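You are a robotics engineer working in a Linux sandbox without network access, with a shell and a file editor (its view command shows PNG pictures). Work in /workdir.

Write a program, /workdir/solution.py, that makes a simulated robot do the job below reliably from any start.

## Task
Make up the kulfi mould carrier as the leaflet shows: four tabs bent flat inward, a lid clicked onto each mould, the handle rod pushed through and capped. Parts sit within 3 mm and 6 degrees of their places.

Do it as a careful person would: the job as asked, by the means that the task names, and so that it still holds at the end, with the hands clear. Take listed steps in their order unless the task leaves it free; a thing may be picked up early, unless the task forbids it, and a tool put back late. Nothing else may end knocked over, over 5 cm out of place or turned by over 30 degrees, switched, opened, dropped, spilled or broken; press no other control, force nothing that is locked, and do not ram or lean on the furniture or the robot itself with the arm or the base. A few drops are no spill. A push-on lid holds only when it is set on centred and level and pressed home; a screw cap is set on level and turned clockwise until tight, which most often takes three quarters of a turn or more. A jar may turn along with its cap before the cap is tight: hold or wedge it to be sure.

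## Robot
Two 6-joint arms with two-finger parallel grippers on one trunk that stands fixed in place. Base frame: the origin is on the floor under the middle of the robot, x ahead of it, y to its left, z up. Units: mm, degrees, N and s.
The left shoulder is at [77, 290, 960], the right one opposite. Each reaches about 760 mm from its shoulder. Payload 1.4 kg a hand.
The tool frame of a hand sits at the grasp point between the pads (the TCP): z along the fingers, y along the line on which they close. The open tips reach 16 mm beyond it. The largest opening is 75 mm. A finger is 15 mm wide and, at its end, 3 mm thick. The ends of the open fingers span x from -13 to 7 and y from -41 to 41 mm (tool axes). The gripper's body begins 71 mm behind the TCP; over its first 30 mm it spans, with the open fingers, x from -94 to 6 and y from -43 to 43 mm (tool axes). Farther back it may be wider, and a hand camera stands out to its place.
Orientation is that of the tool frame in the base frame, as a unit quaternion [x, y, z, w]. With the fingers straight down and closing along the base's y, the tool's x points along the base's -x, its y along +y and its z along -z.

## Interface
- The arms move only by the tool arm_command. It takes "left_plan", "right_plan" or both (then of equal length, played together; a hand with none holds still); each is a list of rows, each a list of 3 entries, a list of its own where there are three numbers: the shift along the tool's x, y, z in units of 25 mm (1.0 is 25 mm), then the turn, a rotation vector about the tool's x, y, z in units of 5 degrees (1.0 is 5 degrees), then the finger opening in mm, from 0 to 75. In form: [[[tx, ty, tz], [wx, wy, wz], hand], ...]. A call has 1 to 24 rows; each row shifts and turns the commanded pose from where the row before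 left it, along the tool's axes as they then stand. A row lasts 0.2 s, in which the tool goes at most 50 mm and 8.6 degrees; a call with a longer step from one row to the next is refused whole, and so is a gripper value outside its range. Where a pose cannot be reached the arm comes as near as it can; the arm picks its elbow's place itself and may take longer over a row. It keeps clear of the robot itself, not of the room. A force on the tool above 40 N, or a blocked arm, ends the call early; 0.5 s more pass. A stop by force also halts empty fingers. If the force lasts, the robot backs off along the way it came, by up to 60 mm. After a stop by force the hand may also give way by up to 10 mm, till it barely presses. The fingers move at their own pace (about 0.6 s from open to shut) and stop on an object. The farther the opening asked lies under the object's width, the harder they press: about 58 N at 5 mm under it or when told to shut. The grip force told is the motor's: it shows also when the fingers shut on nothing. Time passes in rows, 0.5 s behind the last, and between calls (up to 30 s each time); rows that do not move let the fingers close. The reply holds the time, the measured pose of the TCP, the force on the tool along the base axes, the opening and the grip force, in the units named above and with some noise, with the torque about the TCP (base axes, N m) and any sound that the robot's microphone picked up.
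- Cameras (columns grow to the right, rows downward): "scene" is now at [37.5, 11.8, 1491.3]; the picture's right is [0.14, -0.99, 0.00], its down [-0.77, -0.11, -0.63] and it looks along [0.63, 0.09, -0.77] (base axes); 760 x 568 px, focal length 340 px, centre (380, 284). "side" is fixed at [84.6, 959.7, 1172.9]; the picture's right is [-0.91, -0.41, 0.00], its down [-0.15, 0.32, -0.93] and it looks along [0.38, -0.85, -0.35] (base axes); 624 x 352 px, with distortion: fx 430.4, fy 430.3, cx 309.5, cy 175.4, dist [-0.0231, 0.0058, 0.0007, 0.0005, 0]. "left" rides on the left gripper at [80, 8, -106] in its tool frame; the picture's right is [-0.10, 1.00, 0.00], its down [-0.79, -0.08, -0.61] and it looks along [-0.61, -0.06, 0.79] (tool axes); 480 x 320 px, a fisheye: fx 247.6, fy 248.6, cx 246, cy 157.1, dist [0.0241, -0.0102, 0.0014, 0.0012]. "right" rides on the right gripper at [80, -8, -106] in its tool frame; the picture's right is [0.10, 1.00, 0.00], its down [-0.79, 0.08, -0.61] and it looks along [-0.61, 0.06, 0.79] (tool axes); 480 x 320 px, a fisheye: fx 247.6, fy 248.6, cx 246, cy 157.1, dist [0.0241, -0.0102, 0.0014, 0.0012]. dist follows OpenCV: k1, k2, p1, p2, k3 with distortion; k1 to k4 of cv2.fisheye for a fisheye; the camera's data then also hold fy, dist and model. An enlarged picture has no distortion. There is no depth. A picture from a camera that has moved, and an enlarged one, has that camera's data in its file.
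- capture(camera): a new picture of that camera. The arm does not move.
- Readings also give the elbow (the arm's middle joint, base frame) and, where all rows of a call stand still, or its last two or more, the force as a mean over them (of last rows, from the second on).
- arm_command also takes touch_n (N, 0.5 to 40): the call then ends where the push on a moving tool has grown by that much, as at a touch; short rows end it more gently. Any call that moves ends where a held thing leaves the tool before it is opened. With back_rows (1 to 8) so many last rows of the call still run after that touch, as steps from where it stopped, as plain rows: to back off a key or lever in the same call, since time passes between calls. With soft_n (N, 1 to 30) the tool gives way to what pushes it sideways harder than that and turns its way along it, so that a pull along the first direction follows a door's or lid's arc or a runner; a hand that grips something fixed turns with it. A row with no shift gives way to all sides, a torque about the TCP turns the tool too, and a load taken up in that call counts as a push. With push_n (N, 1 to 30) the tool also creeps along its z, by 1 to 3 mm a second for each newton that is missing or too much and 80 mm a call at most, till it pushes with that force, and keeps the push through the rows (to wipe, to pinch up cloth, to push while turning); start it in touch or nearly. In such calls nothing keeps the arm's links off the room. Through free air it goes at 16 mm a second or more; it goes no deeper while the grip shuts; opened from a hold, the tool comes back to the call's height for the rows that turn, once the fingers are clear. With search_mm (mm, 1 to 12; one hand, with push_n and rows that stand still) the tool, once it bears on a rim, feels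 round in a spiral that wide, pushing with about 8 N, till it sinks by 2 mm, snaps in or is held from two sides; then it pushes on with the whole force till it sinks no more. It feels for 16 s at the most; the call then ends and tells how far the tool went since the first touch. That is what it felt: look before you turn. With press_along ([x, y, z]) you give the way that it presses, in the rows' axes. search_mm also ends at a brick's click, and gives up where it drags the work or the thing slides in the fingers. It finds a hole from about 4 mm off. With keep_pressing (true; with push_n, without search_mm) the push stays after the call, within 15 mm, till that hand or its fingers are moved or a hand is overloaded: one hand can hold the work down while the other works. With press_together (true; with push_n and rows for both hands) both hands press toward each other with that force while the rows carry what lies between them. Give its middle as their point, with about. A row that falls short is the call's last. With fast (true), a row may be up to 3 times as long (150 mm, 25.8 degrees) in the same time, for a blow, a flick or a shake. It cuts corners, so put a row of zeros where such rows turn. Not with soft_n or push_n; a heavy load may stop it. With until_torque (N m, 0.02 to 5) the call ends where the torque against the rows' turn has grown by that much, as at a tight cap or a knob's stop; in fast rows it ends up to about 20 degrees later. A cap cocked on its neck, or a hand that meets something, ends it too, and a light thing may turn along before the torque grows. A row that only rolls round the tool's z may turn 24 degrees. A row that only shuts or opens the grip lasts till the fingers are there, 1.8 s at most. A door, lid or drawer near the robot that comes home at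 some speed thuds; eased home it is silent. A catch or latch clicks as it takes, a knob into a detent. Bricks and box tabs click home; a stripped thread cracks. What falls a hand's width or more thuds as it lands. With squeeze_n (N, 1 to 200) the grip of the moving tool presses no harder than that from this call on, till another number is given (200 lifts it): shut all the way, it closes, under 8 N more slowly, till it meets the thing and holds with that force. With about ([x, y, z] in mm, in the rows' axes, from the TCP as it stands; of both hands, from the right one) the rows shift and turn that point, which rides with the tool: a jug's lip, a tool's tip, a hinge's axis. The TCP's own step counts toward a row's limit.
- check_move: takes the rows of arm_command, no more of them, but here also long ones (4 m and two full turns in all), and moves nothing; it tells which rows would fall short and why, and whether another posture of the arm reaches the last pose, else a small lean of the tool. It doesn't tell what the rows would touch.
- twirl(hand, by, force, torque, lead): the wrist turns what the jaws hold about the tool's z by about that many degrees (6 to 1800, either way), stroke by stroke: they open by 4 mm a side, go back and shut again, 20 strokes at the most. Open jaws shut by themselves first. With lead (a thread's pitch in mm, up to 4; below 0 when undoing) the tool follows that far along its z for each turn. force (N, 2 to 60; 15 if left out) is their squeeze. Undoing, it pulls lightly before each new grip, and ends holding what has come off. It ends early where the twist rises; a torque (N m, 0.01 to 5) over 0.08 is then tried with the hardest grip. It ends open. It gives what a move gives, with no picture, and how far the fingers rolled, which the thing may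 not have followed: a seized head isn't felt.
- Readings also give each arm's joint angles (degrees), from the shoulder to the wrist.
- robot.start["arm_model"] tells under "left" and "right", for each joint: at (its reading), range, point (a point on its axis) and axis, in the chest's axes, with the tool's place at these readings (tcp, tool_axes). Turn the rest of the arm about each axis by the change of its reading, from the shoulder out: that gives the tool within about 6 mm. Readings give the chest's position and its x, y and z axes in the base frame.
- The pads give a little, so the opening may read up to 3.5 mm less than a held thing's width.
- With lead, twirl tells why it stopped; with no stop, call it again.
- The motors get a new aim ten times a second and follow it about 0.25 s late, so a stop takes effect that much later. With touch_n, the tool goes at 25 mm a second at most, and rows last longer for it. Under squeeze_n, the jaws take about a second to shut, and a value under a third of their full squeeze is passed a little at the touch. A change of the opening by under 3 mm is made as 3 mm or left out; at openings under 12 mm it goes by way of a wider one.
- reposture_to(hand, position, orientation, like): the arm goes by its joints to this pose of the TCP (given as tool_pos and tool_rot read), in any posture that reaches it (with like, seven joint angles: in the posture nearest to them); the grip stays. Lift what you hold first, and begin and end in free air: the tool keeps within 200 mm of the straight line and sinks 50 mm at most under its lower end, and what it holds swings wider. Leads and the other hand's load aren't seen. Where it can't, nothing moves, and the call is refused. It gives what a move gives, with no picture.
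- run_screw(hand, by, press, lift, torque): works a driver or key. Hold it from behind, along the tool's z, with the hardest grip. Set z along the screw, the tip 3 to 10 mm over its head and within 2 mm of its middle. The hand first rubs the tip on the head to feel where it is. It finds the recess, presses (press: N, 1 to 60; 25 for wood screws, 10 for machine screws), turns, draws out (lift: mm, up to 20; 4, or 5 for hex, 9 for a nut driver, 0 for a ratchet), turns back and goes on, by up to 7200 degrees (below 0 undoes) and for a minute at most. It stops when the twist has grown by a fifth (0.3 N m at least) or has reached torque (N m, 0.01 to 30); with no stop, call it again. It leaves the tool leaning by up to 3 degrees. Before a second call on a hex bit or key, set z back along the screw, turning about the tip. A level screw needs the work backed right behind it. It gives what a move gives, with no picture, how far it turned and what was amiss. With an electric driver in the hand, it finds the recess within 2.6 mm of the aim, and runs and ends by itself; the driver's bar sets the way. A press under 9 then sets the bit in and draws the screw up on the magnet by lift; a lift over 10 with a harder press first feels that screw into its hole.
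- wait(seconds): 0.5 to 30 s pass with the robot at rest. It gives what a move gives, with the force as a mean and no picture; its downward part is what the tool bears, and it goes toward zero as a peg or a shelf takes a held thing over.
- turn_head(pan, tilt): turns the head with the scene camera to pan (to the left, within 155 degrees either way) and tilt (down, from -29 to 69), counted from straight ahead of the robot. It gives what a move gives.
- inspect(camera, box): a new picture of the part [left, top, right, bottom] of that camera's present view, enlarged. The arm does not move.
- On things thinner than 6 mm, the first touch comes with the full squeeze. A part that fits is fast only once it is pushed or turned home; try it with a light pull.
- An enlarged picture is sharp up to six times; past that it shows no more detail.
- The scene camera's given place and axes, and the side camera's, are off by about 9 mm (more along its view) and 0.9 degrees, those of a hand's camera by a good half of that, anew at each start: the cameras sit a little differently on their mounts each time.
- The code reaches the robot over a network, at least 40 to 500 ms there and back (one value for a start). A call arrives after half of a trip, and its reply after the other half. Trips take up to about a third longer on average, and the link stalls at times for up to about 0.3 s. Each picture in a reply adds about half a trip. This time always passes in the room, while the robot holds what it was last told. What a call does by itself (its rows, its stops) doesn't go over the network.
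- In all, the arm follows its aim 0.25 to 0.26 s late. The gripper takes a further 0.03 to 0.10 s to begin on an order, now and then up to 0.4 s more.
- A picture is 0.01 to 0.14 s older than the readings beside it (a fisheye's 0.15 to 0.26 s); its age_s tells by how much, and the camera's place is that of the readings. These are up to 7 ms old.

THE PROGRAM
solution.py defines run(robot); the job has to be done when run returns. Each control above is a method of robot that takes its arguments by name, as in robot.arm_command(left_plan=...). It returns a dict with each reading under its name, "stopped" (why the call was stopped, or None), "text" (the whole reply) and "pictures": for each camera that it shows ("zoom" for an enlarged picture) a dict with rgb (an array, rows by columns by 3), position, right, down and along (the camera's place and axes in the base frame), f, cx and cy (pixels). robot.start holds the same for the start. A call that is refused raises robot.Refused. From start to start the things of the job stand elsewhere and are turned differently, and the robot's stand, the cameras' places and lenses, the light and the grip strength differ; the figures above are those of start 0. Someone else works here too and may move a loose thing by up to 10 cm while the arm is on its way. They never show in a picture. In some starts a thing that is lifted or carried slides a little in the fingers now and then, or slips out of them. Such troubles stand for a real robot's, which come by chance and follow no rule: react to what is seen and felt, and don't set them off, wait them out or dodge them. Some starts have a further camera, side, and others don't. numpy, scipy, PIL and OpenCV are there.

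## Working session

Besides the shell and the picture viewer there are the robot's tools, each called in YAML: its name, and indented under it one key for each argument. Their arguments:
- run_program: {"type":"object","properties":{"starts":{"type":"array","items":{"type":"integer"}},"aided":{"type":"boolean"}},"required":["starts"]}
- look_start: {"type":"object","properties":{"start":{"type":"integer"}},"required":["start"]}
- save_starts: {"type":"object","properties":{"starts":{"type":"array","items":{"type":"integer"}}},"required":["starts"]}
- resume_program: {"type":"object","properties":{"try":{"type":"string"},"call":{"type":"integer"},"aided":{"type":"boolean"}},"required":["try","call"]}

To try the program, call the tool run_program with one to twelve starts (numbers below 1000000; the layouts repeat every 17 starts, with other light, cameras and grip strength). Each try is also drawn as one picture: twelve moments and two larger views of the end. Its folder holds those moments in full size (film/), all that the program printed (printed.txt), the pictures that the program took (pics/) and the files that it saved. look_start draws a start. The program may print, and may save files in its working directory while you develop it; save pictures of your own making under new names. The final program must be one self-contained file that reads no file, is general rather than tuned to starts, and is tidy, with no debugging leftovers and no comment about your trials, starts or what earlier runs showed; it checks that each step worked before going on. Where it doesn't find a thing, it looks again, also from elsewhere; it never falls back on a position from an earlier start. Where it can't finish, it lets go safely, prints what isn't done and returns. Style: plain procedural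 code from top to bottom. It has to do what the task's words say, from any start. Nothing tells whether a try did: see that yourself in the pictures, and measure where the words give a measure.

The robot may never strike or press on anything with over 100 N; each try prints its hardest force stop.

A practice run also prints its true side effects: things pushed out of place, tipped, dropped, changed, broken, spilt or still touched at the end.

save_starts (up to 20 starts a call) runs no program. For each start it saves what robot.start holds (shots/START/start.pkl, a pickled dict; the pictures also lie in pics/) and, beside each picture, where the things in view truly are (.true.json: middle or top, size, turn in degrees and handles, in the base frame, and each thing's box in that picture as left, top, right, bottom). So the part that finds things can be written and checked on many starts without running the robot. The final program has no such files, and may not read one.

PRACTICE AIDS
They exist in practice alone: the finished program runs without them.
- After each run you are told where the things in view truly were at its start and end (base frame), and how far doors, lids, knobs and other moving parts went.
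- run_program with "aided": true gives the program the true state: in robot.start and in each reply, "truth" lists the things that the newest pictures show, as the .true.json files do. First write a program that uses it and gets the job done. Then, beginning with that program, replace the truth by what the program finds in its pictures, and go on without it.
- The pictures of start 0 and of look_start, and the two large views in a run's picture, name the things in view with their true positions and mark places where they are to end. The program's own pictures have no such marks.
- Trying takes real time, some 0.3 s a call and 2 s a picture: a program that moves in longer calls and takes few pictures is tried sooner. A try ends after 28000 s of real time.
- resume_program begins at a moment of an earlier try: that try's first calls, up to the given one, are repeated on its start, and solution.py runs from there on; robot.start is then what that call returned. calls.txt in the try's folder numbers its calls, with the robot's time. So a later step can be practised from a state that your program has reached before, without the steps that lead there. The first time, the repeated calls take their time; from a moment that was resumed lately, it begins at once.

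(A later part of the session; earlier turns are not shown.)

```bash
cd /workdir/dev; cat steps.py main.py exp7.py exp.py build.sh
```

```text
# ---------------------------------------------------------------- looking

COUNTS = {"pan": 1, "plate": 1, "mould": 6, "lid": 6, "rod": 1, "cap": 1}


def all_of(w, kind):
    return [t for t in w["things"] if t["kind"] == kind]


def one(w, kind):
    return next(iter(all_of(w, kind)), None)


def loose(w, *kinds):
    return [t for t in w["things"] if t["kind"] in kinds and "seat" not in t]


def carrier_built(w):
    return bool(all_of(w, "tab"))


def drop(w, thing):
    w["things"] = [t for t in w["things"] if t is not thing]


def pixel_box(view, camera, points, least):
    uv = to_pixels(view, apply(inv(camera), points))
    middle, half = (uv.min(0) + uv.max(0)) / 2, np.maximum((uv.max(0) - uv.min(0)) / 2, least)
    size = np.array(view["rgb"].shape[1::-1]) - 1
    middle = np.clip(middle, np.minimum(half, size / 2), np.maximum(size - half, size / 2))
    return [int(v) for v in np.r_[np.maximum(middle - half, 0), np.minimum(middle + half, size)]]


def cloud(points, radius):
    return (np.array(points)[:, None] + radius * np.vstack([np.eye(3), -np.eye(3)])).reshape(-1, 3)


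def head_zoom(w, points):
    return make_view(w["robot"].inspect(camera="scene", box=pixel_box(w["wide"], w["head"], points, 45))["pictures"]["zoom"])


def head_tiles(w):
    return [head_zoom(w, [(x, y, z) for x, z in ((310, TABLE), (740, TABLE + 90)) for y in span])
            for span in ((-470, -20), (-110, 340), (280, 730))]


def hand_zoom(w, arm, box_):
    return make_view(w["robot"].inspect(camera=arm["side"], box=box_)["pictures"]["zoom"])


def hand_view(w, arm):
    return make_view(w["robot"].capture(camera=arm["side"])["pictures"][arm["side"]])


def look(w, arm, focus=()):
    view = hand_view(w, arm)
    if arm["load"]:
        arm["load"]["in sight"] = fit_load(arm, [view]) > 0.4 or HANDLING[arm["load"]["kind"]][0] > 5
        if not still_held(arm):
            raise Trouble("the %s has slipped out of the fingers" % arm["load"]["kind"])
    place_hand(arm, [view], w["things"], focus)
    return view


def arm_body(arm):
    balls = link_balls(arm["side"], arm["q"])
    cube = np.array([(x, y, z) for x in (-1, 1) for y in (-1, 1) for z in (-1, 1)]) * 36.0
    links = [convex(np.vstack([a[:3] + cube, b[:3] + cube])) for a, b in ((balls[0], balls[3]), (balls[3], balls[7]), (balls[7], balls[11]))]
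    return [{"kind": "arm", "pose": np.eye(4), "solids": links, "blur": 4.0},
            dict(hand_body(arm), solids=finger_solids(arm["width"]) + HAND_BODY)]


def in_the_way(w):
    """The arms and what they carry, which hide things from the head."""
    return [part for arm in w["arms"].values() for part in arm_body(arm) + ([carried_thing(arm)] if arm["load"] else [])]


def head_look(w, focus, far=0):
    """Fits the things of focus, (thing, spreads), to an enlarged picture from the head; they may have slid by far."""
    blockers = w["things"] + in_the_way(w)
    points = np.vstack([apply(t["pose"], SKINS[t["kind"]][:, :3]) for t, _ in focus])
    view = head_zoom(w, cloud(points, 14 + far))
    for thing, _ in focus if far else ():
        slide(view, w["head"], thing, far * np.eye(3)[:2], [b for b in blockers if b is not thing])
    adjust([view], w["head"], STILL, focus, blockers, (6, 4, 3, 2, 1.5, 1, 1))
    return view


def park_both(w):
    for arm in w["arms"].values():
        park(w, arm)


def around(pose, far):
    return [(c - far, c + far) for c in pose[:2, 3]]


def missing(w, kind):
    return COUNTS[kind] - len(all_of(w, kind)) - sum(arm["load"] is not None and arm["load"]["kind"] == kind for arm in w["arms"].values())


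def within_carrier(w, thing):
    return carrier_built(w) and (abs(apply(inv(one(w, "plate")["pose"]), thing["pose"][:3, 3])[:2]) < (105, 68)).all()


def add_found(w, views, camera, area, blockers):
    """Searches pictures for the small parts that are not accounted for. The carrier's empty holes look like moulds."""
    for kind in [k for k in ("mould", "lid", "rod", "cap") if missing(w, k) > 0]:
        if kind == "rod":
            found = [t for t in [find_rod(views, camera, area, w["things"] + blockers)] if t]
        else:
            found = [t for t in find_round(views, camera, kind, area, w["things"] + blockers) if not within_carrier(w, t)]
        new = [t for t in found if all(np.linalg.norm((t["pose"] - k["pose"])[:2, 3]) > 25 for k in all_of(w, kind))]
        w["things"] += new[:missing(w, kind)]


def settle(w):
    """Moulds that the head saw over a hole of the block stand on that hole's floor; a rod out of its cradle lies on the table."""
    for mould, block in [(m, b) for m in loose(w, "mould") for b in all_of(w, "block") if not lying(m)]:
        mouth = seen_at_height(w["head"], middle_of(mould), TABLE + 6 + MOULD_HEIGHT)
        if (abs(apply(inv(block["pose"]), mouth)[:2]) < (85, 55)).all():
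            mould["pose"] = upright(*mouth[:2], TABLE + 6)
    for rod, cradle in zip(loose(w, "rod"), all_of(w, "cradle")):
        ends = apply(rod["pose"], [(0, 0, 0), (0, 0, SHAFT)])
        if abs(apply(inv(cradle["pose"]), ends)[:, 1]).max() > 12:
            head, tip = seen_at_height(w["head"], ends[0], TABLE + 10), seen_at_height(w["head"], ends[1], TABLE + 4)
            rod["pose"] = frame(turn([0, 0, np.degrees(np.arctan2(*(tip - head)[1::-1]))]) @ turn([0, 91.4, 0]), head)


def first_survey(w):
    park_both(w)
    w["robot"].turn_head(pan=10, tilt=55)
    w["wide"] = make_view(w["robot"].capture(camera="scene")["pictures"]["scene"])
    w["head"] = camera_pose(w["wide"])
    views = head_tiles(w)
    areas = {"pan": ((360, 690), (-150, 450)), "block": ((430, 720), (-380, 150)), "plate": ((380, 690), (180, 740))}
    things = [t for t in (find_large(views, w["head"], kind, area, [], True) for kind, area in areas.items()) if t]
    w["head"] = level_camera(views, w["head"], things)
    for kind, area in (("leaflet", ((500, 780), (0, 520))), ("beam", ((360, 660), (-680, -200)))):
        things += [t for t in [find_large([w["wide"]], w["head"], kind, area, things)] if t]
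    bottles = candidates([w["wide"]], w["head"], "bottle", [upright(0, 0)], ((330, 700), (500, 950)), 6, 1, 30)
    w["things"] = things + [t for t in bottles if t["support"] > 0.3]
    add_found(w, views, w["head"], WORK_AREA, [])
    settle(w)
    for kind, under, axis in (("plate", "cover", 0), ("rod", "cradle", 2)):
        w["things"] += [{"kind": under, "pose": upright(*t["pose"][:2, 3], TABLE, heading(t["pose"], axis))} for t in all_of(w, kind)]
    w["front"] = min(t["pose"][0, 3] for t in w["things"] if t["kind"] in ("lid", "cap", "mould", "rod"))


def calibrate(w, arm):
    """Shows the hand's camera the parts from a few postures, to learn the arm's errors."""
    s = SIDES[arm["side"]]
    stops = {"left": [(0, 5, 0, (420, 330, 965)), (-25, 10, 50, (430, 150, 955)), (-20, 30, -50, (450, 220, 965))],
             "right": [(0, 5, 0, (400, -200, 965)), (30, 10, -45, (410, -50, 955)), (35, 30, 45, (440, 0, 965))]}[arm["side"]]
    views, fingers = [], []
    for azimuth, tilt, roll, place in stops:
        travel(w, arm, frame(hand_axes(azimuth, tilt, roll), place), 75)
        views.append((hand_view(w, arm), arm["q"], arm["lag"]))
        fingers += [views[-1][0]] + ([hand_zoom(w, arm, [150, 90, 340, 250])] if len(views) == 1 else [])
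    while not fit_mount(arm, fingers) and len(fingers) < 6:
        fingers.append(hand_zoom(w, arm, [150, 90, 340, 250]))
    for view, q, lag in views:
        arm["q"], arm["lag"] = q, lag
        place_hand(arm, [view], w["things"])
    arm["calibrated"] = True


def new_world(robot):
    return {"robot": robot, "things": [], "heard": "", "blind": 0, "arms": {side: new_arm(side, robot.start) for side in SIDES}}


# ---------------------------------------------------------------- taking and setting down

# For each kind: its width in the fingers, the opening to come with, the opening to let go with, the height to hover at.
HANDLING = {"lid": (45, 60, 52, 45), "mould": (40, 56, 48, 45), "cap": (20, 36, 30, 45), "rod": (20, 34, 30, 50),
            "plate": (1.5, 22, 16, 55), "pan": (1.5, 22, 16, 55)}


WEIGHTS = {"pan": 2.5, "plate": 1.5}
POOR = -15.0


def tip_grasp(azimuth, tilt, point, depth):
    """A hand whose finger ends reach depth below point, which lies between their faces."""
    R, a = hand_axes(azimuth, tilt), np.radians(tilt)
    along = min(16 - (depth - 6 * np.sin(a)) / np.cos(a), 12.0)
    return frame(R, np.array(point) - along * R[:, 2])


def grasps(kind, fine=False):
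    """Hand poses in a part's frame, each with a cost, and the turns about its z axis that leave the part the same."""
    spins = range(0, 360, 4 if fine else 12)
    if kind == "lid":
        return [(tip_grasp(0, t, (0, 0, 8), 6.5), t / 12) for t in (range(24, 53, 2) if fine else (10, 20, 30, 38, 45, 50))], spins
    if kind == "cap":
        return [(tip_grasp(0, t, (0, 0, 11), 7), t / 12) for t in (range(24, 53, 2) if fine else (0, 10, 20, 30, 40, 48))], spins
    if kind == "mould":
        tilts = (*range(34, 71, 3), 80, 90, 105, 120) if fine else (10, 20, 30, 40, 48, 55, 61)
        return [(frame(hand_axes(0, t), (0, 0, 80)) @ frame(None, (0, 0, -4 - t / 15)), t / 12) for t in tilts], spins
    if kind == "rod":
        axes = [(turn([0, 90 + t, 0]) @ turn([0, 0, 180]), t) for t in (0, 12, 24)]
        return [(frame(R, (7, 0, -7 * np.tan(np.radians(t))) - R @ (6, 0, 16)), t / 12) for R, t in axes], range(0, 360, 8)
    point = (EAR, 0, 72) if kind == "plate" else (100, 0, 42)
    return [(frame(hand_axes(a, t), point), abs(t - 15) / 12) for a in (-90, 90) for t in (0, 15, 25, 35, 45)], (0, 180)


def spun(T, angle):
    return T @ frame(turn([0, 0, angle]))


def strain_of(arm, poses):
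    """What the arm's posture at poses costs, in mm of room."""
    q = [joints_to(arm, T, 2.0) for T in poses]
    if any(x is None for x in q):
        return np.inf
    return max(0, 45 - min(x[2] for x in q)) / 8 + abs(q[0][4] - 90) / 25 + abs(q[0][5]) / 40


def merit(arm, field, poses, points, beat=POOR):
    """How well hand poses suit the arm: their room in mm, up to 9, less the strain. POOR if they don't beat beat."""
    strain, room = strain_of(arm, poses), 9.0
    for T in poses:
        if min(room, 4 * room - 9) - strain <= beat:
            break
        room = hand_room(arm, field, T, points, room)
    score = min(room, 4 * room - 9) - strain
    return score if score > beat and room > 0 else POOR


def above(T, heights, back=UP):
    return [shifted(T, h * back) for h in heights]


def best_spin(arm, field, poses, G, spins, width, heights, beat=POOR, back=UP):
    """The best of poses, turned about their z axes, to reach with the grasp G: (merit, pose)."""
    turned = [spun(P, a) for P in poses for a in spins]
    strains = [strain_of(arm, above(P @ G, heights[::len(heights) - 1], back)) for P in turned]
    best, points = (POOR, None), hand_skin(width)
    for k in np.argsort(strains):
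        if 9 - strains[k] <= max(best[0], beat):
            break
        score = merit(arm, field, above(turned[k] @ G, heights, back), points, max(best[0], beat))
        if score > best[0]:
            best = (score, turned[k])
    return best


def plan_carry(w, arm, thing, goals, under=(), back=UP):
    """The best way for an arm to take a thing and bring it to one of goals, coming from the side of back."""
    _, come, leave, hover = HANDLING[thing["kind"]]
    options, spins = grasps(thing["kind"], thing.get("awkward") or lying(thing))
    arm["fix"] = np.eye(4)
    here, there = solids_of(w["things"], [thing]), solids_of(w["things"], [thing, *under])
    heights = {"mould": (0, 20, 45, 70), "rod": (12, 90, 180, 275)}.get(thing["kind"], (0, 15, hover))
    best = {"merit": POOR}
    for G, cost in options if reach_of(arm, thing["pose"]) < 760 else ():
        if 9 - cost > best["merit"]:
            take, pose = best_spin(arm, here, [thing["pose"]], G, spins, come, (0, 15, hover), best["merit"] + cost)
            put, goal = best_spin(arm, there, goals, G, spins, leave + 2, heights, best["merit"] + cost, back) if goals and take > POOR else (take, None)
            score = min(take, put) + 0.1 * (take + put - 18) - cost
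            if score > best["merit"]:
                best = {"merit": score, "arm": arm, "thing": thing, "pose": pose, "grasp": G, "goal": goal}
    return best


def best_plan(plans):
    return max(plans, key=lambda p: p["merit"], default={"merit": POOR})


def fit_despite_glare(w, arm, view, thing, pose):
    """Fits a round thing again from pose by edges of any colour, since glare can bleach its rim."""
    camera, blockers = hand_camera(arm), [t for t in w["things"] if t is not thing] + [hand_body(arm)]
    plain = dict(thing, pose=pose)
    plain["outline"] = outline(plain, camera[:3, 3]) * (np.arange(9) < 6)
    adjust([view], camera, STILL, [(plain, STANDING)], blockers, (4, 3, 2, 1.5, 1))
    log("glare %.2f" % plain["match"], (plain["pose"] - pose)[:3, 3])
    if plain["match"] > max(thing["match"] + 0.15, 0.6) and gap(plain["pose"], pose)[0] < 6:
        thing["pose"], thing["match"] = plain["pose"], plain["match"]


def hover_over(w, arm, thing, T, width):
    """Brings a hand to T, and finds the thing under it with its camera. After two vain tries the head's view of it has to do."""
    park(w, other_arm(w, arm))
    travel(w, arm, T, width)
    pose = thing["pose"]
    view = look(w, arm, [(thing, spread_of(thing))])
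    if thing["match"] < 0.75 and thing["kind"] in ("lid", "cap"):
        fit_despite_glare(w, arm, view, thing, pose)
    if thing["match"] < 0.5 and thing["seen"] > 8:
        thing["pose"], thing["unseen"] = pose, thing.get("unseen", 0) + 1
        if thing["unseen"] < 3:
            raise Trouble("the %s is not where it was" % thing["kind"])


def take(w, plan):
    """Looks at a thing from above it, grips it and lifts it a little."""
    arm, thing, G = plan["arm"], plan["thing"], plan["grasp"]
    size, come, _, hover = HANDLING[thing["kind"]]
    thing["pose"] = plan["pose"]
    hover_over(w, arm, thing, shifted(thing["pose"] @ G, hover * UP), come)
    T = thing["pose"] @ G
    arrive(w, arm, shifted(T, 22 * UP), 1.5, 4.0)
    arrive(w, arm, T, 1.0, 1.0, 6.0)
    grip(w, arm, 0)
    if abs(arm["width"] - size + 1) > 3.5:
        grip(w, arm, come)
        raise Trouble("the fingers missed the %s" % thing["kind"])
    hold = inv(hand_pose(arm)) @ thing["pose"]
    hold = swung(hold, (0, 0, 8), np.degrees(np.cross(hold[:3, :3] @ G[:3, 1], (0, 1, 0))))
    hold[1, 3] = inv(G)[1, 3]
    drop(w, thing)
    arm["load"], arm["hold"], thing["home"], thing["in sight"] = thing, hold, thing["pose"], True
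    draw_back(w, arm, thing.pop("lift", hover - 5) * UP)


def hand_for(arm, pose):
    return pose @ inv(arm["hold"])


def let_go(w, arm, pose, back=UP):
    """Opens the fingers on a thing that has come to rest at pose, and draws back clear of it."""
    thing = arm["load"]
    thing.update(pose=pose, doubt=6, awkward=False, unseen=0)
    arm["load"] = None
    w["things"].append(thing)
    relax(w, arm)
    grip(w, arm, HANDLING[thing["kind"]][2])
    arm["hover"] = None
    draw_back(w, arm, HANDLING[thing["kind"]][3] * back)


def set_down(w, arm, goal, anyway=False):
    """Stands the carried thing at goal. With anyway, it is left on whatever holds it up there."""
    travel(w, arm, shifted(hand_for(arm, goal), 40 * UP))
    look(w, arm)
    T = hand_for(arm, goal)
    if not anyway:
        arrive(w, arm, shifted(T, 7 * UP), 2.0, 2.5)
    bear(w, arm, [wound_up(arm, shifted(T, -3 * UP), -WEIGHTS.get(arm["load"]["kind"], 0) * UP)], 4)
    log("set down", difference(hand_pose(arm), T))
    let_go(w, arm, shifted(goal, (hand_pose(arm) - T)[:3, 3] * [1, 1, 0]))


# ---------------------------------------------------------------- when something has gone amiss

def back_out(w, arm):
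    """Takes a hand back the way it came, to where it last stood in free air."""
    if arm["load"] and not still_held(arm):
        arm["load"] = None
    if not arm["load"] and arm["grip"] < 16 and arm["width"] > 0.5:
        grip(w, arm, arm["width"] + 8)
    if arm["hover"] is not None and gap(arm["hover"], hand_pose(arm))[0] > 8:
        glide(w, arm, arm["hover"], 8.0)


def shows(views, camera, thing, blockers):
    """Whether the pictures show a thing at or near its place; it is moved to fit."""
    seen = dict(thing)
    adjust(views, camera, STILL, [(seen, np.minimum(spread_of(thing), 4))], blockers, [5, 4, 3, 2, 1.5, 1.5])
    if seen["match"] > 0.6:
        thing["pose"] = seen["pose"]
    return seen["match"] > 0.6 or seen["seen"] < 10


def all_found(w):
    return all(missing(w, kind) <= 0 for kind in COUNTS)


def search_by_hand(w):
    """Looks for missing parts with the hands' cameras, from above each stretch of the table."""
    for side, y, roll in (("left", 160, 70), ("left", 330, 0), ("left", 470, 0), ("right", -10, -70), ("right", -190, 0)):
        arm = w["arms"][side]
        T = frame(hand_axes(np.degrees(np.arctan2(y - 300 * SIDES[side], 380)), 8, roll), (440, y, 985))
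        if not all_found(w) and hand_room(arm, solids_of(w["things"]), T, hand_skin(75)) > 15:
            park(w, other_arm(w, arm))
            travel(w, arm, T, 75)
            view = look(w, arm)
            add_found(w, [view], hand_camera(arm), (WORK_AREA[0], (y - 220, y + 220)), [hand_body(arm)])
    park_both(w)


def find_pan_and_plate(w, views):
    for kind in ("pan", "plate"):
        known = one(w, kind)
        if not (known and shows(views, w["head"], known, w["things"] + in_the_way(w))):
            drop(w, known)
            w["things"] += [t for t in [find_large(views, w["head"], kind, WORK_AREA, w["things"] + in_the_way(w))] if t]


def survey_again(w):
    """Brings all that is known of the table up to date."""
    park_both(w)
    views, arms = head_tiles(w), in_the_way(w)
    if carrier_built(w):
        review(w)
        for cover in all_of(w, "cover"):
            others = [t for t in w["things"] if t is not cover]
            cover.update(find_large(views, w["head"], "stand", around(cover["pose"], 110), others + arms) or {})
    else:
        find_pan_and_plate(w, views)
    for thing in loose(w, "mould", "lid", "cap", "rod"):
        if not shows(views, w["head"], thing, w["things"] + arms):
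            drop(w, thing)
    add_found(w, views, w["head"], WORK_AREA, arms)
    settle(w)
    search_by_hand(w)
    while missing(w, "mould") > 0 and (mould := find_fallen_mould(views, w["head"], w["things"], arms)):
        w["things"].append(mould)
    log("surveyed", {k: missing(w, k) for k in COUNTS if missing(w, k)}, [(t["match"], t["pose"][:3, 3]) for t in loose(w, "mould") if lying(t)])


def free_hands(w):
    """Backs both hands out of the work, sets down what they hold and takes them clear."""
    note_reading(w, w["robot"].wait(seconds=1))
    for arm in w["arms"].values():
        back_out(w, arm)
    for arm in w["arms"].values():
        if arm["load"]:
            park(w, other_arm(w, arm))
            again, arm["load"]["put back"] = "put back" in arm["load"], True
            set_down(w, arm, arm["load"]["home"], again)
    park_both(w)


# ---------------------------------------------------------------- the job

def get_ready(w):
    if "front" not in w:
        first_survey(w)
        log("first", {k: missing(w, k) for k in COUNTS if missing(w, k)})
    for arm in w["arms"].values():
        if not arm["calibrated"]:
            calibrate(w, arm)
            park(w, arm)
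    for kind in ("pan", "plate"):
        if missing(w, kind):
            raise Trouble("the %s is not to be seen" % kind)


def take_stock(w):
    """Looks over the table once the plate has uncovered its stand."""
    if "stock" not in w:
        survey_again(w)
        w["stock"] = True


def left_to_do(w):
    def count(kind):
        return sum("seat" in t and t.get("fast", kind in ("pan", "mould", "rod")) for t in all_of(w, kind))

    steps = [("plate over the tabs", "pan", 1), ("tabs bent flat", "tab", 4), ("moulds in the holes", "mould", 6),
             ("lids clicked on", "lid", 6), ("rod through the eyes", "rod", 1), ("cap clicked on", "cap", 1)]
    return ["%s (%d of %d)" % (name, count(kind), wanted) for name, kind, wanted in steps if count(kind) < wanted]


def run(robot):
    w, troubles = new_world(robot), []
    while len(troubles) < 24 and all(troubles.count(t) < 6 for t in troubles):
        try:
            if troubles:
                free_hands(w)
            if troubles and "front" in w:
                survey_again(w)
            for step in (get_ready, place_pan, fit_plate, bend_tabs, take_stock, set_moulds, press_lids, push_rod, press_cap):
                step(w)
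            break
        except Exception as trouble:
            log("TROUBLE", trouble, _where(trouble))
            print("Taking stock, because %s." % trouble)
            troubles.append((str(trouble), left_to_do(w)))
    for _ in range(3):
        try:
            free_hands(w)
            break
        except Exception as trouble:
            print("The hands are not clear yet, because %s." % trouble)
    print("Not done: %s." % "; ".join(left_to_do(w)) if left_to_do(w) else "The carrier is made up.")


# practice only: let things fall on purpose, to rehearse the recovery
def bend_tabs(w): pass
def press_lids(w): pass
def press_cap(w): pass
_N = {"mould": 0, "rod": 0, "lean": 0}
_take2 = take
_rng = np.random.default_rng()


def take(w, plan):
    _take2(w, plan)
    arm, kind = plan["arm"], plan["thing"]["kind"]
    if kind in _N and carrier_built(w):
        _N[kind] += 1
        if (kind, _N[kind]) in (("mould", 1), ("rod", 1)):
            if kind == "mould":
                P = [P for P in free_places(w, dict(plan["thing"], pose=upright(*plan["pose"][:2, 3])))[:40] if reach_of(arm, P) < 560]
                P = P[_rng.integers(len(P))]
                T = shifted(hand_pose(arm), (P - plan["pose"])[:3, 3] + 22 * UP)
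                if joints_to(arm, T) is not None:
                    travel(w, arm, T)
                    H = hand_pose(arm)
                    for v in (25 * H[:3, 1], -25 * H[:3, 1], 25 * np.cross(H[:3, 1], UP)):
                        T = shifted(swung(H, carried_thing(arm)["pose"][:3, 3], v), -52 * UP)
                        if joints_to(arm, T) is not None and hand_room(arm, solids_of(w["things"]), T, moving_skin(arm)) > 0:
                            glide(w, arm, T)
                            break
            else:
                draw_back(w, arm, np.array([45, 0, 20.0]))
            log("DROPPING", kind)
            grip(w, arm, 70)
            raise Trouble("dropped on purpose")


_enter = enter


def enter(w, arm, T, stops, back=UP):
    return _enter(w, arm, T, stops, back)


_let_go = let_go


def let_go(w, arm, pose, back=UP):
    if arm["load"]["kind"] == "mould" and len([t for t in all_of(w, "mould") if "seat" in t]) == 5 and not _N["lean"] and pose[2, 3] > TABLE + 1:
        _N["lean"] = 1
        H = hand_pose(arm)
        for s in (1, -1):
            T = shifted(swung(H, apply(pose, (0, 0, 49)), s * 12 * H[:3, 1]), 3 * UP)
            if joints_to(arm, T) is not None:
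                log("LEANING")
                glide(w, arm, T, 6.0)
                break
    _let_go(w, arm, pose, back)


FROM = "*"
#!/bin/bash
cd /workdir/dev
cat base.py shape.py see.py survey.py arm.py plan.py steps.py job.py main.py logw.py devrun.py ${1:-exp.py} > ../solution.py
python -c "import ast;ast.parse(open('/workdir/solution.py').read())"
```

```bash
cd /workdir/dev; sed -n 1,420p job.py
```

```text
# ---------------------------------------------------------------- making room to work

def distance_to(things, kind, pose, most):
    return room_for(solids_of(things), placed(pose, SKINS[kind]), most)


def finished_carrier(spot):
    parts = [("pan", (0, 0, 0)), ("plate", (0, 0, DECK))] + [(kind, (x, y, z)) for x, y in HOLES for kind, z in (("mould", 2), ("lid", 79))]
    return [{"kind": kind, "pose": spot @ frame(None, p)} for kind, p in parts]


def free_places(w, thing):
    """Places on the table where a thing can wait, the handiest first."""
    others = [t for t in w["things"] if t is not thing]
    clear, carrier = solids_of(others), solids_of(finished_carrier(w["spot"]))
    places = []
    for x, y in [(x, y) for x in np.arange(max(w["front"], 335), 560, 20) for y in range(-400, 500, 20)]:
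        for P in (fallen(x, y, 90), fallen(x, y, 270)) if lying(thing) else (upright(x, y),):
            body = placed(P, SKINS[thing["kind"]][::3])
            behind = x > w["spot"][0, 3] and abs(y - w["spot"][1, 3]) < 230
            room = min(room_for(clear, body, 45), room_for(carrier, body, 70) - 25)
            if room > 20 and not behind:
                cost = (45 - room) / 10 + max(0, min(reach_of(arm, P) for arm in w["arms"].values()) - 400) / 25
                places.append((cost + gap(P, thing["pose"])[0] / 300, P))
    return [P for _, P in sorted(places, key=lambda p: p[0])]


def plan_aside(w, thing, suits=None):
    """A plan to set a thing at a free place, one that suits if that is given."""
    arms = [arm for arm in w["arms"].values() if plan_carry(w, arm, thing, [])["merit"] > POOR]
    if not arms and not thing.get("awkward"):
        thing["awkward"] = True
        return plan_aside(w, thing, suits)
    places = [P for P in (free_places(w, thing) if arms else []) if any(reach_of(arm, P) < 600 for arm in arms)]
    plans = []
    for P in places:
        if len(plans) < 4 and (suits is None or suits(P)):
            plan = best_plan(plan_carry(w, arm, thing, [P]) for arm in arms)
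            plans += [dict(plan, merit=plan["merit"] - len(plans))] if plan["merit"] > POOR else []
    return best_plan(plans)


def plan_drag(w, arm, thing):
    """A way to nip a lid or cap that lies too far off for a full grip, and to draw it nearer along the table."""
    field, best, radius = solids_of(w["things"], [thing]), {"merit": POOR}, PROFILES[thing["kind"]][0][0]
    width, (options, spins) = HANDLING[thing["kind"]][2] + 1, grasps(thing["kind"], True)
    for shallow, cost in ((-0.1, 0), (0.1, 0.5), (0.25, 2), (0.35, 4)):
        for G in [shifted(G, (-6.5 - shallow * radius, 0, 0)) for G, _ in options[6:]]:
            score, pose = best_spin(arm, field, [thing["pose"]], G, spins, width, (0, 15, 45), best["merit"] + cost)
            for way in [-far * pose[:3, :3] @ turn([0, 0, a])[0] for far in (70, 45) for a in (0, -25, 25, -50, 50)] if score > POOR else ():
                poses = [shifted(pose @ G, way / 2)] + above(shifted(pose @ G, way), (0, 45))
                room = min(room_for(field, placed(shifted(pose, t * way), SKINS[thing["kind"]])) for t in (0.25, 0.5, 0.75, 1))
                if room > 5 and score - cost > best["merit"] and merit(arm, field, poses, hand_skin(width)) > score - 3:
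                    best = {"merit": score - cost, "arm": arm, "thing": thing, "pose": pose, "grasp": G, "way": way}
    return best


def drag_nearer(w, plan):
    arm, thing, G = plan["arm"], plan["thing"], plan["grasp"]
    size, _, width, hover = HANDLING[thing["kind"]]
    log("DRAG", arm["side"], "%.1f" % plan["merit"], thing["pose"][:3, 3], plan["way"], G[:3, 3], (plan["pose"] @ G)[:3, 2])
    thing["pose"] = plan["pose"]
    hover_over(w, arm, thing, shifted(thing["pose"] @ G, hover * UP), width + 1)
    T = thing["pose"] @ G
    arrive(w, arm, shifted(T, 20 * UP), 1.0, 3.0)
    arrive(w, arm, T, 1.0, 1.0, 5.0)
    grip(w, arm, 0.8 * size)
    log("nipped", arm["width"], way_to(arm, T))
    glide(w, arm, shifted(T, plan["way"] + 2 * UP), 6.0)
    thing.update(pose=shifted(thing["pose"], -way_to(arm, T) * [1, 1, 0]), doubt=6, unseen=0)
    arm["hover"] = None
    grip(w, arm, width + 1)
    draw_back(w, arm, hover * UP)


def clear_away(w, things, suits=None):
    """Sets one of things at a free place that suits, or else draws one to where it can be taken. Returns whether it did."""
    plan = best_plan(plan_aside(w, t, suits) for t in things)
    if plan["merit"] > POOR:
        take(w, plan)
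        set_down(w, plan["arm"], plan["goal"])
        return True
    stuck = [t for t in things if t["kind"] != "mould" and all(plan_carry(w, arm, t, [])["merit"] <= POOR for arm in w["arms"].values())]
    plan = best_plan(plan_drag(w, arm, t) for t in stuck for arm in w["arms"].values())
    if plan["merit"] > POOR:
        drag_nearer(w, plan)
    return plan["merit"] > POOR


def choose_spot(w):
    """Where to build: within both arms' reach, with the pan along y and few things in the way."""
    fixed = [t for t in w["things"] if t["kind"] in ("block", "cradle", "rod", "cover", "plate")]
    best = (np.inf, None)
    for x in range(400, 451, 10):
        for y in range(60, 201, 10):
            spot = upright(x, y, TABLE, 90)
            room = min(distance_to(fixed, "pan", spot, 40), distance_to(fixed, "plate", shifted(spot, DECK * UP), 40))
            cost = len(crowding(w, spot)) + max(0, 25 - room) / 2 + max(0, x - y - 315) / 4
            cost += max(0, np.hypot(x - 27, y + 358) - 620) / 20 + max(0, w["front"] + 40 - x) / 12
            best = min(best, (cost, spot), key=lambda b: b[0])
    return best[1]


def crowding(w, spot):
    found = []
    for t in loose(w, "lid", "cap", "mould"):
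        outside = np.abs(apply(inv(spot), t["pose"][:3, 3]))[:2] - [111, 62]
        if np.linalg.norm(np.maximum(outside, 0)) < {"lid": 38, "cap": 30, "mould": 55}[t["kind"]]:
            found.append(t)
    return found


def shut_in(w, spot):
    """The things that the finished carrier would make hard to take."""
    fixed = [t for t in w["things"] if t["kind"] in ("block", "cradle", "rod", "cover", "leaflet", "beam", "bottle")]
    found = []
    for t in loose(w, "lid", "cap", "mould"):
        if gap(t["pose"], spot)[0] < 300:
            free, hemmed = [best_plan(plan_carry(dict(w, things=fixed + more), arm, t, []) for arm in w["arms"].values())["merit"]
                            for more in ([], finished_carrier(spot))]
            found += [t] if hemmed < min(free - 4, 0) else []
    return found


def place_pan(w):
    if carrier_built(w):
        return
    w["spot"] = w["spot"] if "spot" in w else choose_spot(w)
    while True:
        crowd = crowding(w, w["spot"]) or shut_in(w, w["spot"])
        if not crowd:
            break
        if not clear_away(w, crowd):
            raise Trouble("no way to move what stands where the pan has to go")
    pan = one(w, "pan")
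    if all(np.any(np.array(gap(spun(pan["pose"], a), w["spot"])) > [12, 4]) for a in (0, 180)):
        plan = plan_carry(w, w["arms"]["left"], pan, [w["spot"]])
        if plan["merit"] <= POOR:
            raise Trouble("no way to move the pan")
        take(w, plan)
        set_down(w, plan["arm"], plan["goal"])


# ---------------------------------------------------------------- the plate

ON_TABLE = [3, 3, 0.2, 0.05, 0.05, 1.5]


def attach(w, thing, seat):
    """Makes a thing part of the carrier, at seat in the plate's frame."""
    thing["seat"] = seat
    drop(w, thing)
    w["things"].append(thing)
    follow_plate(w)


def follow_plate(w):
    for thing in w["things"]:
        if "seat" in thing:
            thing["pose"] = one(w, "plate")["pose"] @ thing["seat"]


def look_at_carrier(w, arm):
    plate = one(w, "plate")
    view = look(w, arm, [(plate, ON_TABLE)])
    follow_plate(w)
    if plate["match"] < 0.5 and plate["seen"] > 20:
        raise Trouble("the carrier is not where it was")
    return view


def find_carrier(w):
    """Finds the carrier from the head, near its place or else farther off. Returns the picture."""
    plate = one(w, "plate")
    last = plate["pose"]
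    view = head_look(w, [(plate, ON_TABLE)], 14)
    if plate["match"] < 0.6:
        wide = head_zoom(w, cloud(apply(last, SKINS["plate"][:, :3]), 110))
        poses = [upright(0, 0, last[2, 3], heading(last) + a) for a in range(-32, 33, 4)]
        tried = []
        for guess in candidates([wide], w["head"], "plate", poses, around(last, 120), 3, 6, 10):
            plate["pose"] = guess["pose"]
            follow_plate(w)
            adjust([wide], w["head"], STILL, [(plate, ON_TABLE)], w["things"] + in_the_way(w), (6, 4, 3, 2, 1.5))
            tried.append((plate["match"] * min(plate["seen"], 100), plate["pose"]))
        plate["pose"] = max(tried, key=lambda t: t[0])[1]
        follow_plate(w)
        view = head_look(w, [(plate, ON_TABLE)])
    plate["pose"] = plate["pose"] if plate["match"] > 0.5 else last
    follow_plate(w)
    if plate["match"] <= 0.5:
        raise Trouble("the carrier is not to be seen")
    return view


def join_plate(w):
    pan, plate = one(w, "pan"), one(w, "plate")
    plate["pose"] = upright(*seen_at_height(w["head"], plate["pose"][:3, 3], TABLE + DECK), heading(plate["pose"]))
    pan["outline"], pan["solids"] = pan_outline(), SOLIDS["pan"][:4]
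    attach(w, pan, frame(None, (0, 0, -DECK)))
    for x, y in TABS:
        attach(w, {"kind": "tab", "bend": 0, "fast": False, "rounds": 0}, upright(x, y, -1, 0 if x < 0 else 180))


def feel_for_slots(w, arm, T, along):
    """Lowers the plate onto the tabs and rubs it to and fro till they come through its slots."""
    top = shifted(T, 17 * UP)
    bear(w, arm, [wound_up(arm, top)], 3)
    for side in (0, 4, -4, 8, -8):
        if short_of(arm, T) > 15:
            bear(w, arm, [wound_up(arm, shifted(top, side * along), -3 * UP)], 2)
            log("sweep", side, difference(hand_pose(arm), T))
    return short_of(arm, T) <= 15


def fit_plate(w):
    arm, pan, plate = w["arms"]["left"], one(w, "pan"), one(w, "plate")
    if carrier_built(w):
        return
    plan = plan_carry(w, arm, plate, [shifted(pan["pose"], DECK * UP)], [pan])
    if plan["merit"] <= POOR:
        raise Trouble("no way to take the plate")
    if gap(plan["goal"], pan["pose"])[1] > 90:
        pan["pose"] = spun(pan["pose"], 180)
    take(w, plan)
    head_look(w, [(pan, STANDING)])
    if pan["match"] < 0.6:
        raise Trouble("the pan is not where it was")
    travel(w, arm, shifted(hand_for(arm, pan["pose"]), (DECK + 42) * UP))
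    look(w, arm)
    for _ in range(4):
        arrive(w, arm, shifted(hand_for(arm, pan["pose"]), (DECK + 30) * UP), 2.0, 3.0)
        head_look(w, [(plate, [4, 4, 0.7, 2, 2, 3]), (pan, [0.5, 0.5, 0.05, 0.01, 0.01, 0.3])])
        if min(plate["match"], pan["match"]) < 0.55:
            raise Trouble("the plate is not over the pan")
        arm["hold"] = inv(hand_pose(arm)) @ plate["pose"]
        T = shifted(hand_for(arm, pan["pose"]), DECK * UP)
        arrive(w, arm, shifted(T, 26 * UP), 0.5, 2.0)
        if feel_for_slots(w, arm, T, pan["pose"][:3, 0]):
            break
        bear(w, arm, [wound_up(arm, shifted(T, 33 * UP))], 6)
    else:
        raise Trouble("the plate does not go over the tabs")
    bear(w, arm, [wound_up(arm, T), wound_up(arm, T, -4 * UP)], 4)
    log("home", difference(hand_pose(arm), T))
    let_go(w, arm, shifted(pan["pose"], DECK * UP))
    head_look(w, [(plate, [3, 3, 5, 2, 2, 2]), (pan, ON_TABLE)])
    miss = difference(plate["pose"], shifted(pan["pose"], DECK * UP))
    if plate["match"] < 0.6 or np.linalg.norm(miss[:3]) > 5 or np.linalg.norm(miss[3:]) > 2:
        raise Trouble("the plate does not lie flat on the pan")
    join_plate(w)


# ---------------------------------------------------------------- the tabs

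def set_bend(w, tab, angle):
    tab["seat"], tab["bend"] = tab["seat"] @ frame(turn([0, angle - tab["bend"], 0])), angle
    follow_plate(w)


def bent(tab, angle):
    """The tab's frame if it were bent by angle; at 0, x points inward along the plate."""
    return tab["pose"] @ frame(turn([0, angle - tab["bend"], 0]))


def fingertips_at(R, point):
    """A hand whose lowest finger corner is at the height of point, with the finger ends around it."""
    return frame(R, np.array(point) - R @ [6 * min(1.0, 2 * abs(R[2, 0])), 0, 16])


def tab_approach(tab, G, lean):
    """The open hand around an upright tab, leaning inward by lean."""
    return shifted(bent(tab, lean) @ G, -14.6 * np.tan(np.radians(lean - tab["bend"])) * bent(tab, 0)[:3, 0])


def plan_twist(w, arm, tab):
    field, outward = solids_of(w["things"], [tab]), np.sign(tab["seat"][1, 3] * tab["seat"][1, 1])
    best = {"merit": POOR}
    for lean, twist, cost in ((0, 50, 0), (12, 50, 0.5), (25, 50, 1.5), (0, 38, 3)):
        for azimuth, tilt in [(a, t) for a in (-90, 90) for t in (0, 5, 10, 15, 35, 40, 45, 50)]:
            G = fingertips_at(hand_axes(azimuth, tilt), (0, 2 * outward, 9))
            points, beat = hand_skin(16), best["merit"] + cost
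            points = points[points[:, 2] < -10]
            poses = above(tab_approach(tab, G, lean + tab["bend"]), (0, 20, 45))
            score = merit(arm, field, poses, points, beat)
            if score > POOR:
                poses = [bent(tab, a) @ G for a in (25, twist)] + [bent(tab, twist) @ shifted(G, 26 * UP)]
                score = min(score, merit(arm, field, poses, points * [1, 0.85, 1, 1], beat) + 2)
            if score - cost > best["merit"] and score > POOR + 2:
                best = {"merit": score - cost, "arm": arm, "grasp": G, "lean": lean + tab["bend"], "twist": twist}
    return best


def twist_tab(w, tab):
    """Grips a tab by its faces and turns it over, as far as the plate leaves room for the fingers."""
    plan = best_plan(plan_twist(w, arm, tab) for arm in w["arms"].values())
    if plan["merit"] <= POOR:
        raise Trouble("no way to grip a tab")
    arm, G = plan["arm"], plan["grasp"]
    log("twist", arm["side"], "%.1f" % plan["merit"], plan["lean"], plan["twist"], G[:3, 2])
    park(w, other_arm(w, arm))
    travel(w, arm, shifted(tab_approach(tab, G, plan["lean"]), 45 * UP), 16)
    look_at_carrier(w, arm)
    T = tab_approach(tab, G, plan["lean"])
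    arrive(w, arm, shifted(T, 20 * UP), 1.5, 4.0)
    arrive(w, arm, T, 1.0, 1.0, 6.0)
    grip(w, arm, 0)
    bear(w, arm, [wound_up(arm, bent(tab, a) @ G, -1.5 * UP) for a in np.linspace(plan["lean"], plan["twist"], 10)], 13)
    log("twisted", difference(hand_pose(arm), bent(tab, plan["twist"]) @ G), arm["force"])
    set_bend(w, tab, plan["twist"])
    relax(w, arm)
    grip(w, arm, 8)
    bear(w, arm, [wound_up(arm, tab["pose"] @ shifted(G, 26 * UP))])


def plan_poke(w, arm, point, without):
    """The best way to bring the shut fingertips down on point."""
    field, best = solids_of(w["things"], without), {"merit": POOR}
    for tilt in (0, 10, 20, 30, 40):
        G = fingertips_at(hand_axes(0, tilt), (0, 0, 0))
        score, pose = best_spin(arm, field, [frame(None, point)], G, range(0, 360, 15), 0, (8, 20, 45), best["merit"] + tilt / 10)
        if score - tilt / 10 > best["merit"]:
            best = {"merit": score - tilt / 10, "arm": arm, "pose": pose @ G}
    return best


def poke(w, point, without, clear, force):
    """Presses down on a point of the carrier with the shut fingertips, from clear mm above. Returns whether it snapped."""
    plan, plate = best_plan(plan_poke(w, arm, point, without) for arm in w["arms"].values()), one(w, "plate")
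    if plan["merit"] <= POOR:
        raise Trouble("no way to press on a %s" % without[0]["kind"])
    arm, G = plan["arm"], inv(plate["pose"]) @ plan["pose"]
    log("poke", arm["side"], "%.1f" % plan["merit"], plan["pose"][:3, 2], plan["pose"][:3, 0])
    park(w, other_arm(w, arm))
    travel(w, arm, shifted(plan["pose"], 45 * UP), 0)
    look_at_carrier(w, arm)
    T = plate["pose"] @ G
    arrive(w, arm, shifted(T, clear * UP), 1.0, 2.0)
    w["heard"] = ""
    bear(w, arm, [wound_up(arm, T)], 4)
    snapped = pulse(w, [(arm, T, -force * UP, apply(T, (3, 0, 16)))])
    log("pressed", difference(hand_pose(arm), T), arm["force"], snapped)
    bear(w, arm, [wound_up(arm, shifted(T, 45 * UP))], 12)
    return snapped


def flatten_tab(w, tab):
    under_tip = np.clip(22 * np.sin(np.radians(tab["bend"])) - 3.5, 9, 15)
    poke(w, apply(bent(tab, 0), (under_tip, 0, 3)), [tab], 18, 19)
    set_bend(w, tab, 90)


def seen_bend(view, camera, tab):
    """The bend of a tab that a picture bears out best, or 0 if it shows none."""
    nudges = np.array([(x, y, z) for x in (-1, 0, 1) for y in (-1, 0, 1) for z in (-1, 0, 1)], float)
    poses = {a: shifted(bent(tab, a) @ frame(None, (0, 0, -1.5)), 4.5 * np.sin(np.radians(a)) * UP) for a in range(30, 91, 10)}
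    support = {a: scan(view, camera, {"kind": "tab", "pose": P}, nudges, 0.8).max() for a, P in poses.items()}
    log("tab seen", np.array(list(support.values())))
    return max(support, key=support.get) if max(support.values()) > 0.13 else 0


def bend_tabs(w):
    while True:
        tabs = [t for t in all_of(w, "tab") if not t["fast"] and t["rounds"] < 4]
        if not tabs:
            return
        for tab in tabs:
            if tab["bend"] < 35:
                twist_tab(w, tab)
            if tab["bend"] < 90:
                flatten_tab(w, tab)
        park_both(w)
        view = find_carrier(w)
        for tab in tabs:
            angle = seen_bend(view, w["head"], tab)
            tab["fast"], tab["rounds"] = angle >= 80, tab["rounds"] + 1
            set_bend(w, tab, 90 if tab["fast"] else angle)


# ---------------------------------------------------------------- what sits on the carrier

MOULD_SEATS = [frame(None, (x, y, 2 - DECK)) for x, y in HOLES]
LID_SEATS = [frame(None, (x, y, 79 - DECK)) for x, y in HOLES]


def rod_seat(w):
    """Where the rod ends up in the plate's frame, with its head to the left."""
    s = np.sign(one(w, "plate")["pose"][1, 0])
    return frame(turn([0, 0, 90 + 90 * s]) @ turn([0, 90, 0]), (s * (EAR + 1), 0, EYE))


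def cap_seat(w):
    return rod_seat(w) @ frame(None, (0, 0, 2 * EAR + 3))


def seated(w, kind, seat):
    return next((t for t in all_of(w, kind) if "seat" in t and gap(t["seat"], seat)[0] < 22), None)


def leaning(pose, off):
    """The pose of a seated mould if it leant in its hole so that its mouth were off by off."""
    return swung(pose, apply(pose, (0, 0, DECK - 2)), np.degrees(np.cross(UP, off)) / (MOULD_HEIGHT - DECK + 2))


def seen_at(w, view, kind, seat):
    """How far off a seat, along the seat's axes, a picture from the head shows a part of a kind. None if it shows none there."""
    plate, known, level = one(w, "plate"), seated(w, kind, seat), kind in ("rod", "cap")
    pose = plate["pose"] @ seat
    guesses = [{"kind": kind, "pose": pose}]
    blockers = [t for t in w["things"] if "seat" in t and t is not known] + [plate] + in_the_way(w)
    if kind == "mould":
        aside = dict(guesses[0])
        slide(view, w["head"], aside, 12 * np.eye(3)[:2], blockers)
        guesses.append({"kind": kind, "pose": leaning(pose, (aside["pose"] - pose)[:3, 3])})
    spread, reaches = ([0.3, 1.5, 6, 0.5, 0.1, 0.1], (8, 6, 4, 3, 2, 1)) if level else ([2, 2, 0.1, 0.01, 0.01, 0.01], (4, 3, 2, 1.5, 1))
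    for guess in guesses:
        adjust([view], w["head"], STILL, [(guess, spread)], blockers, reaches)
    thing = max(guesses, key=lambda t: t["match"])
```

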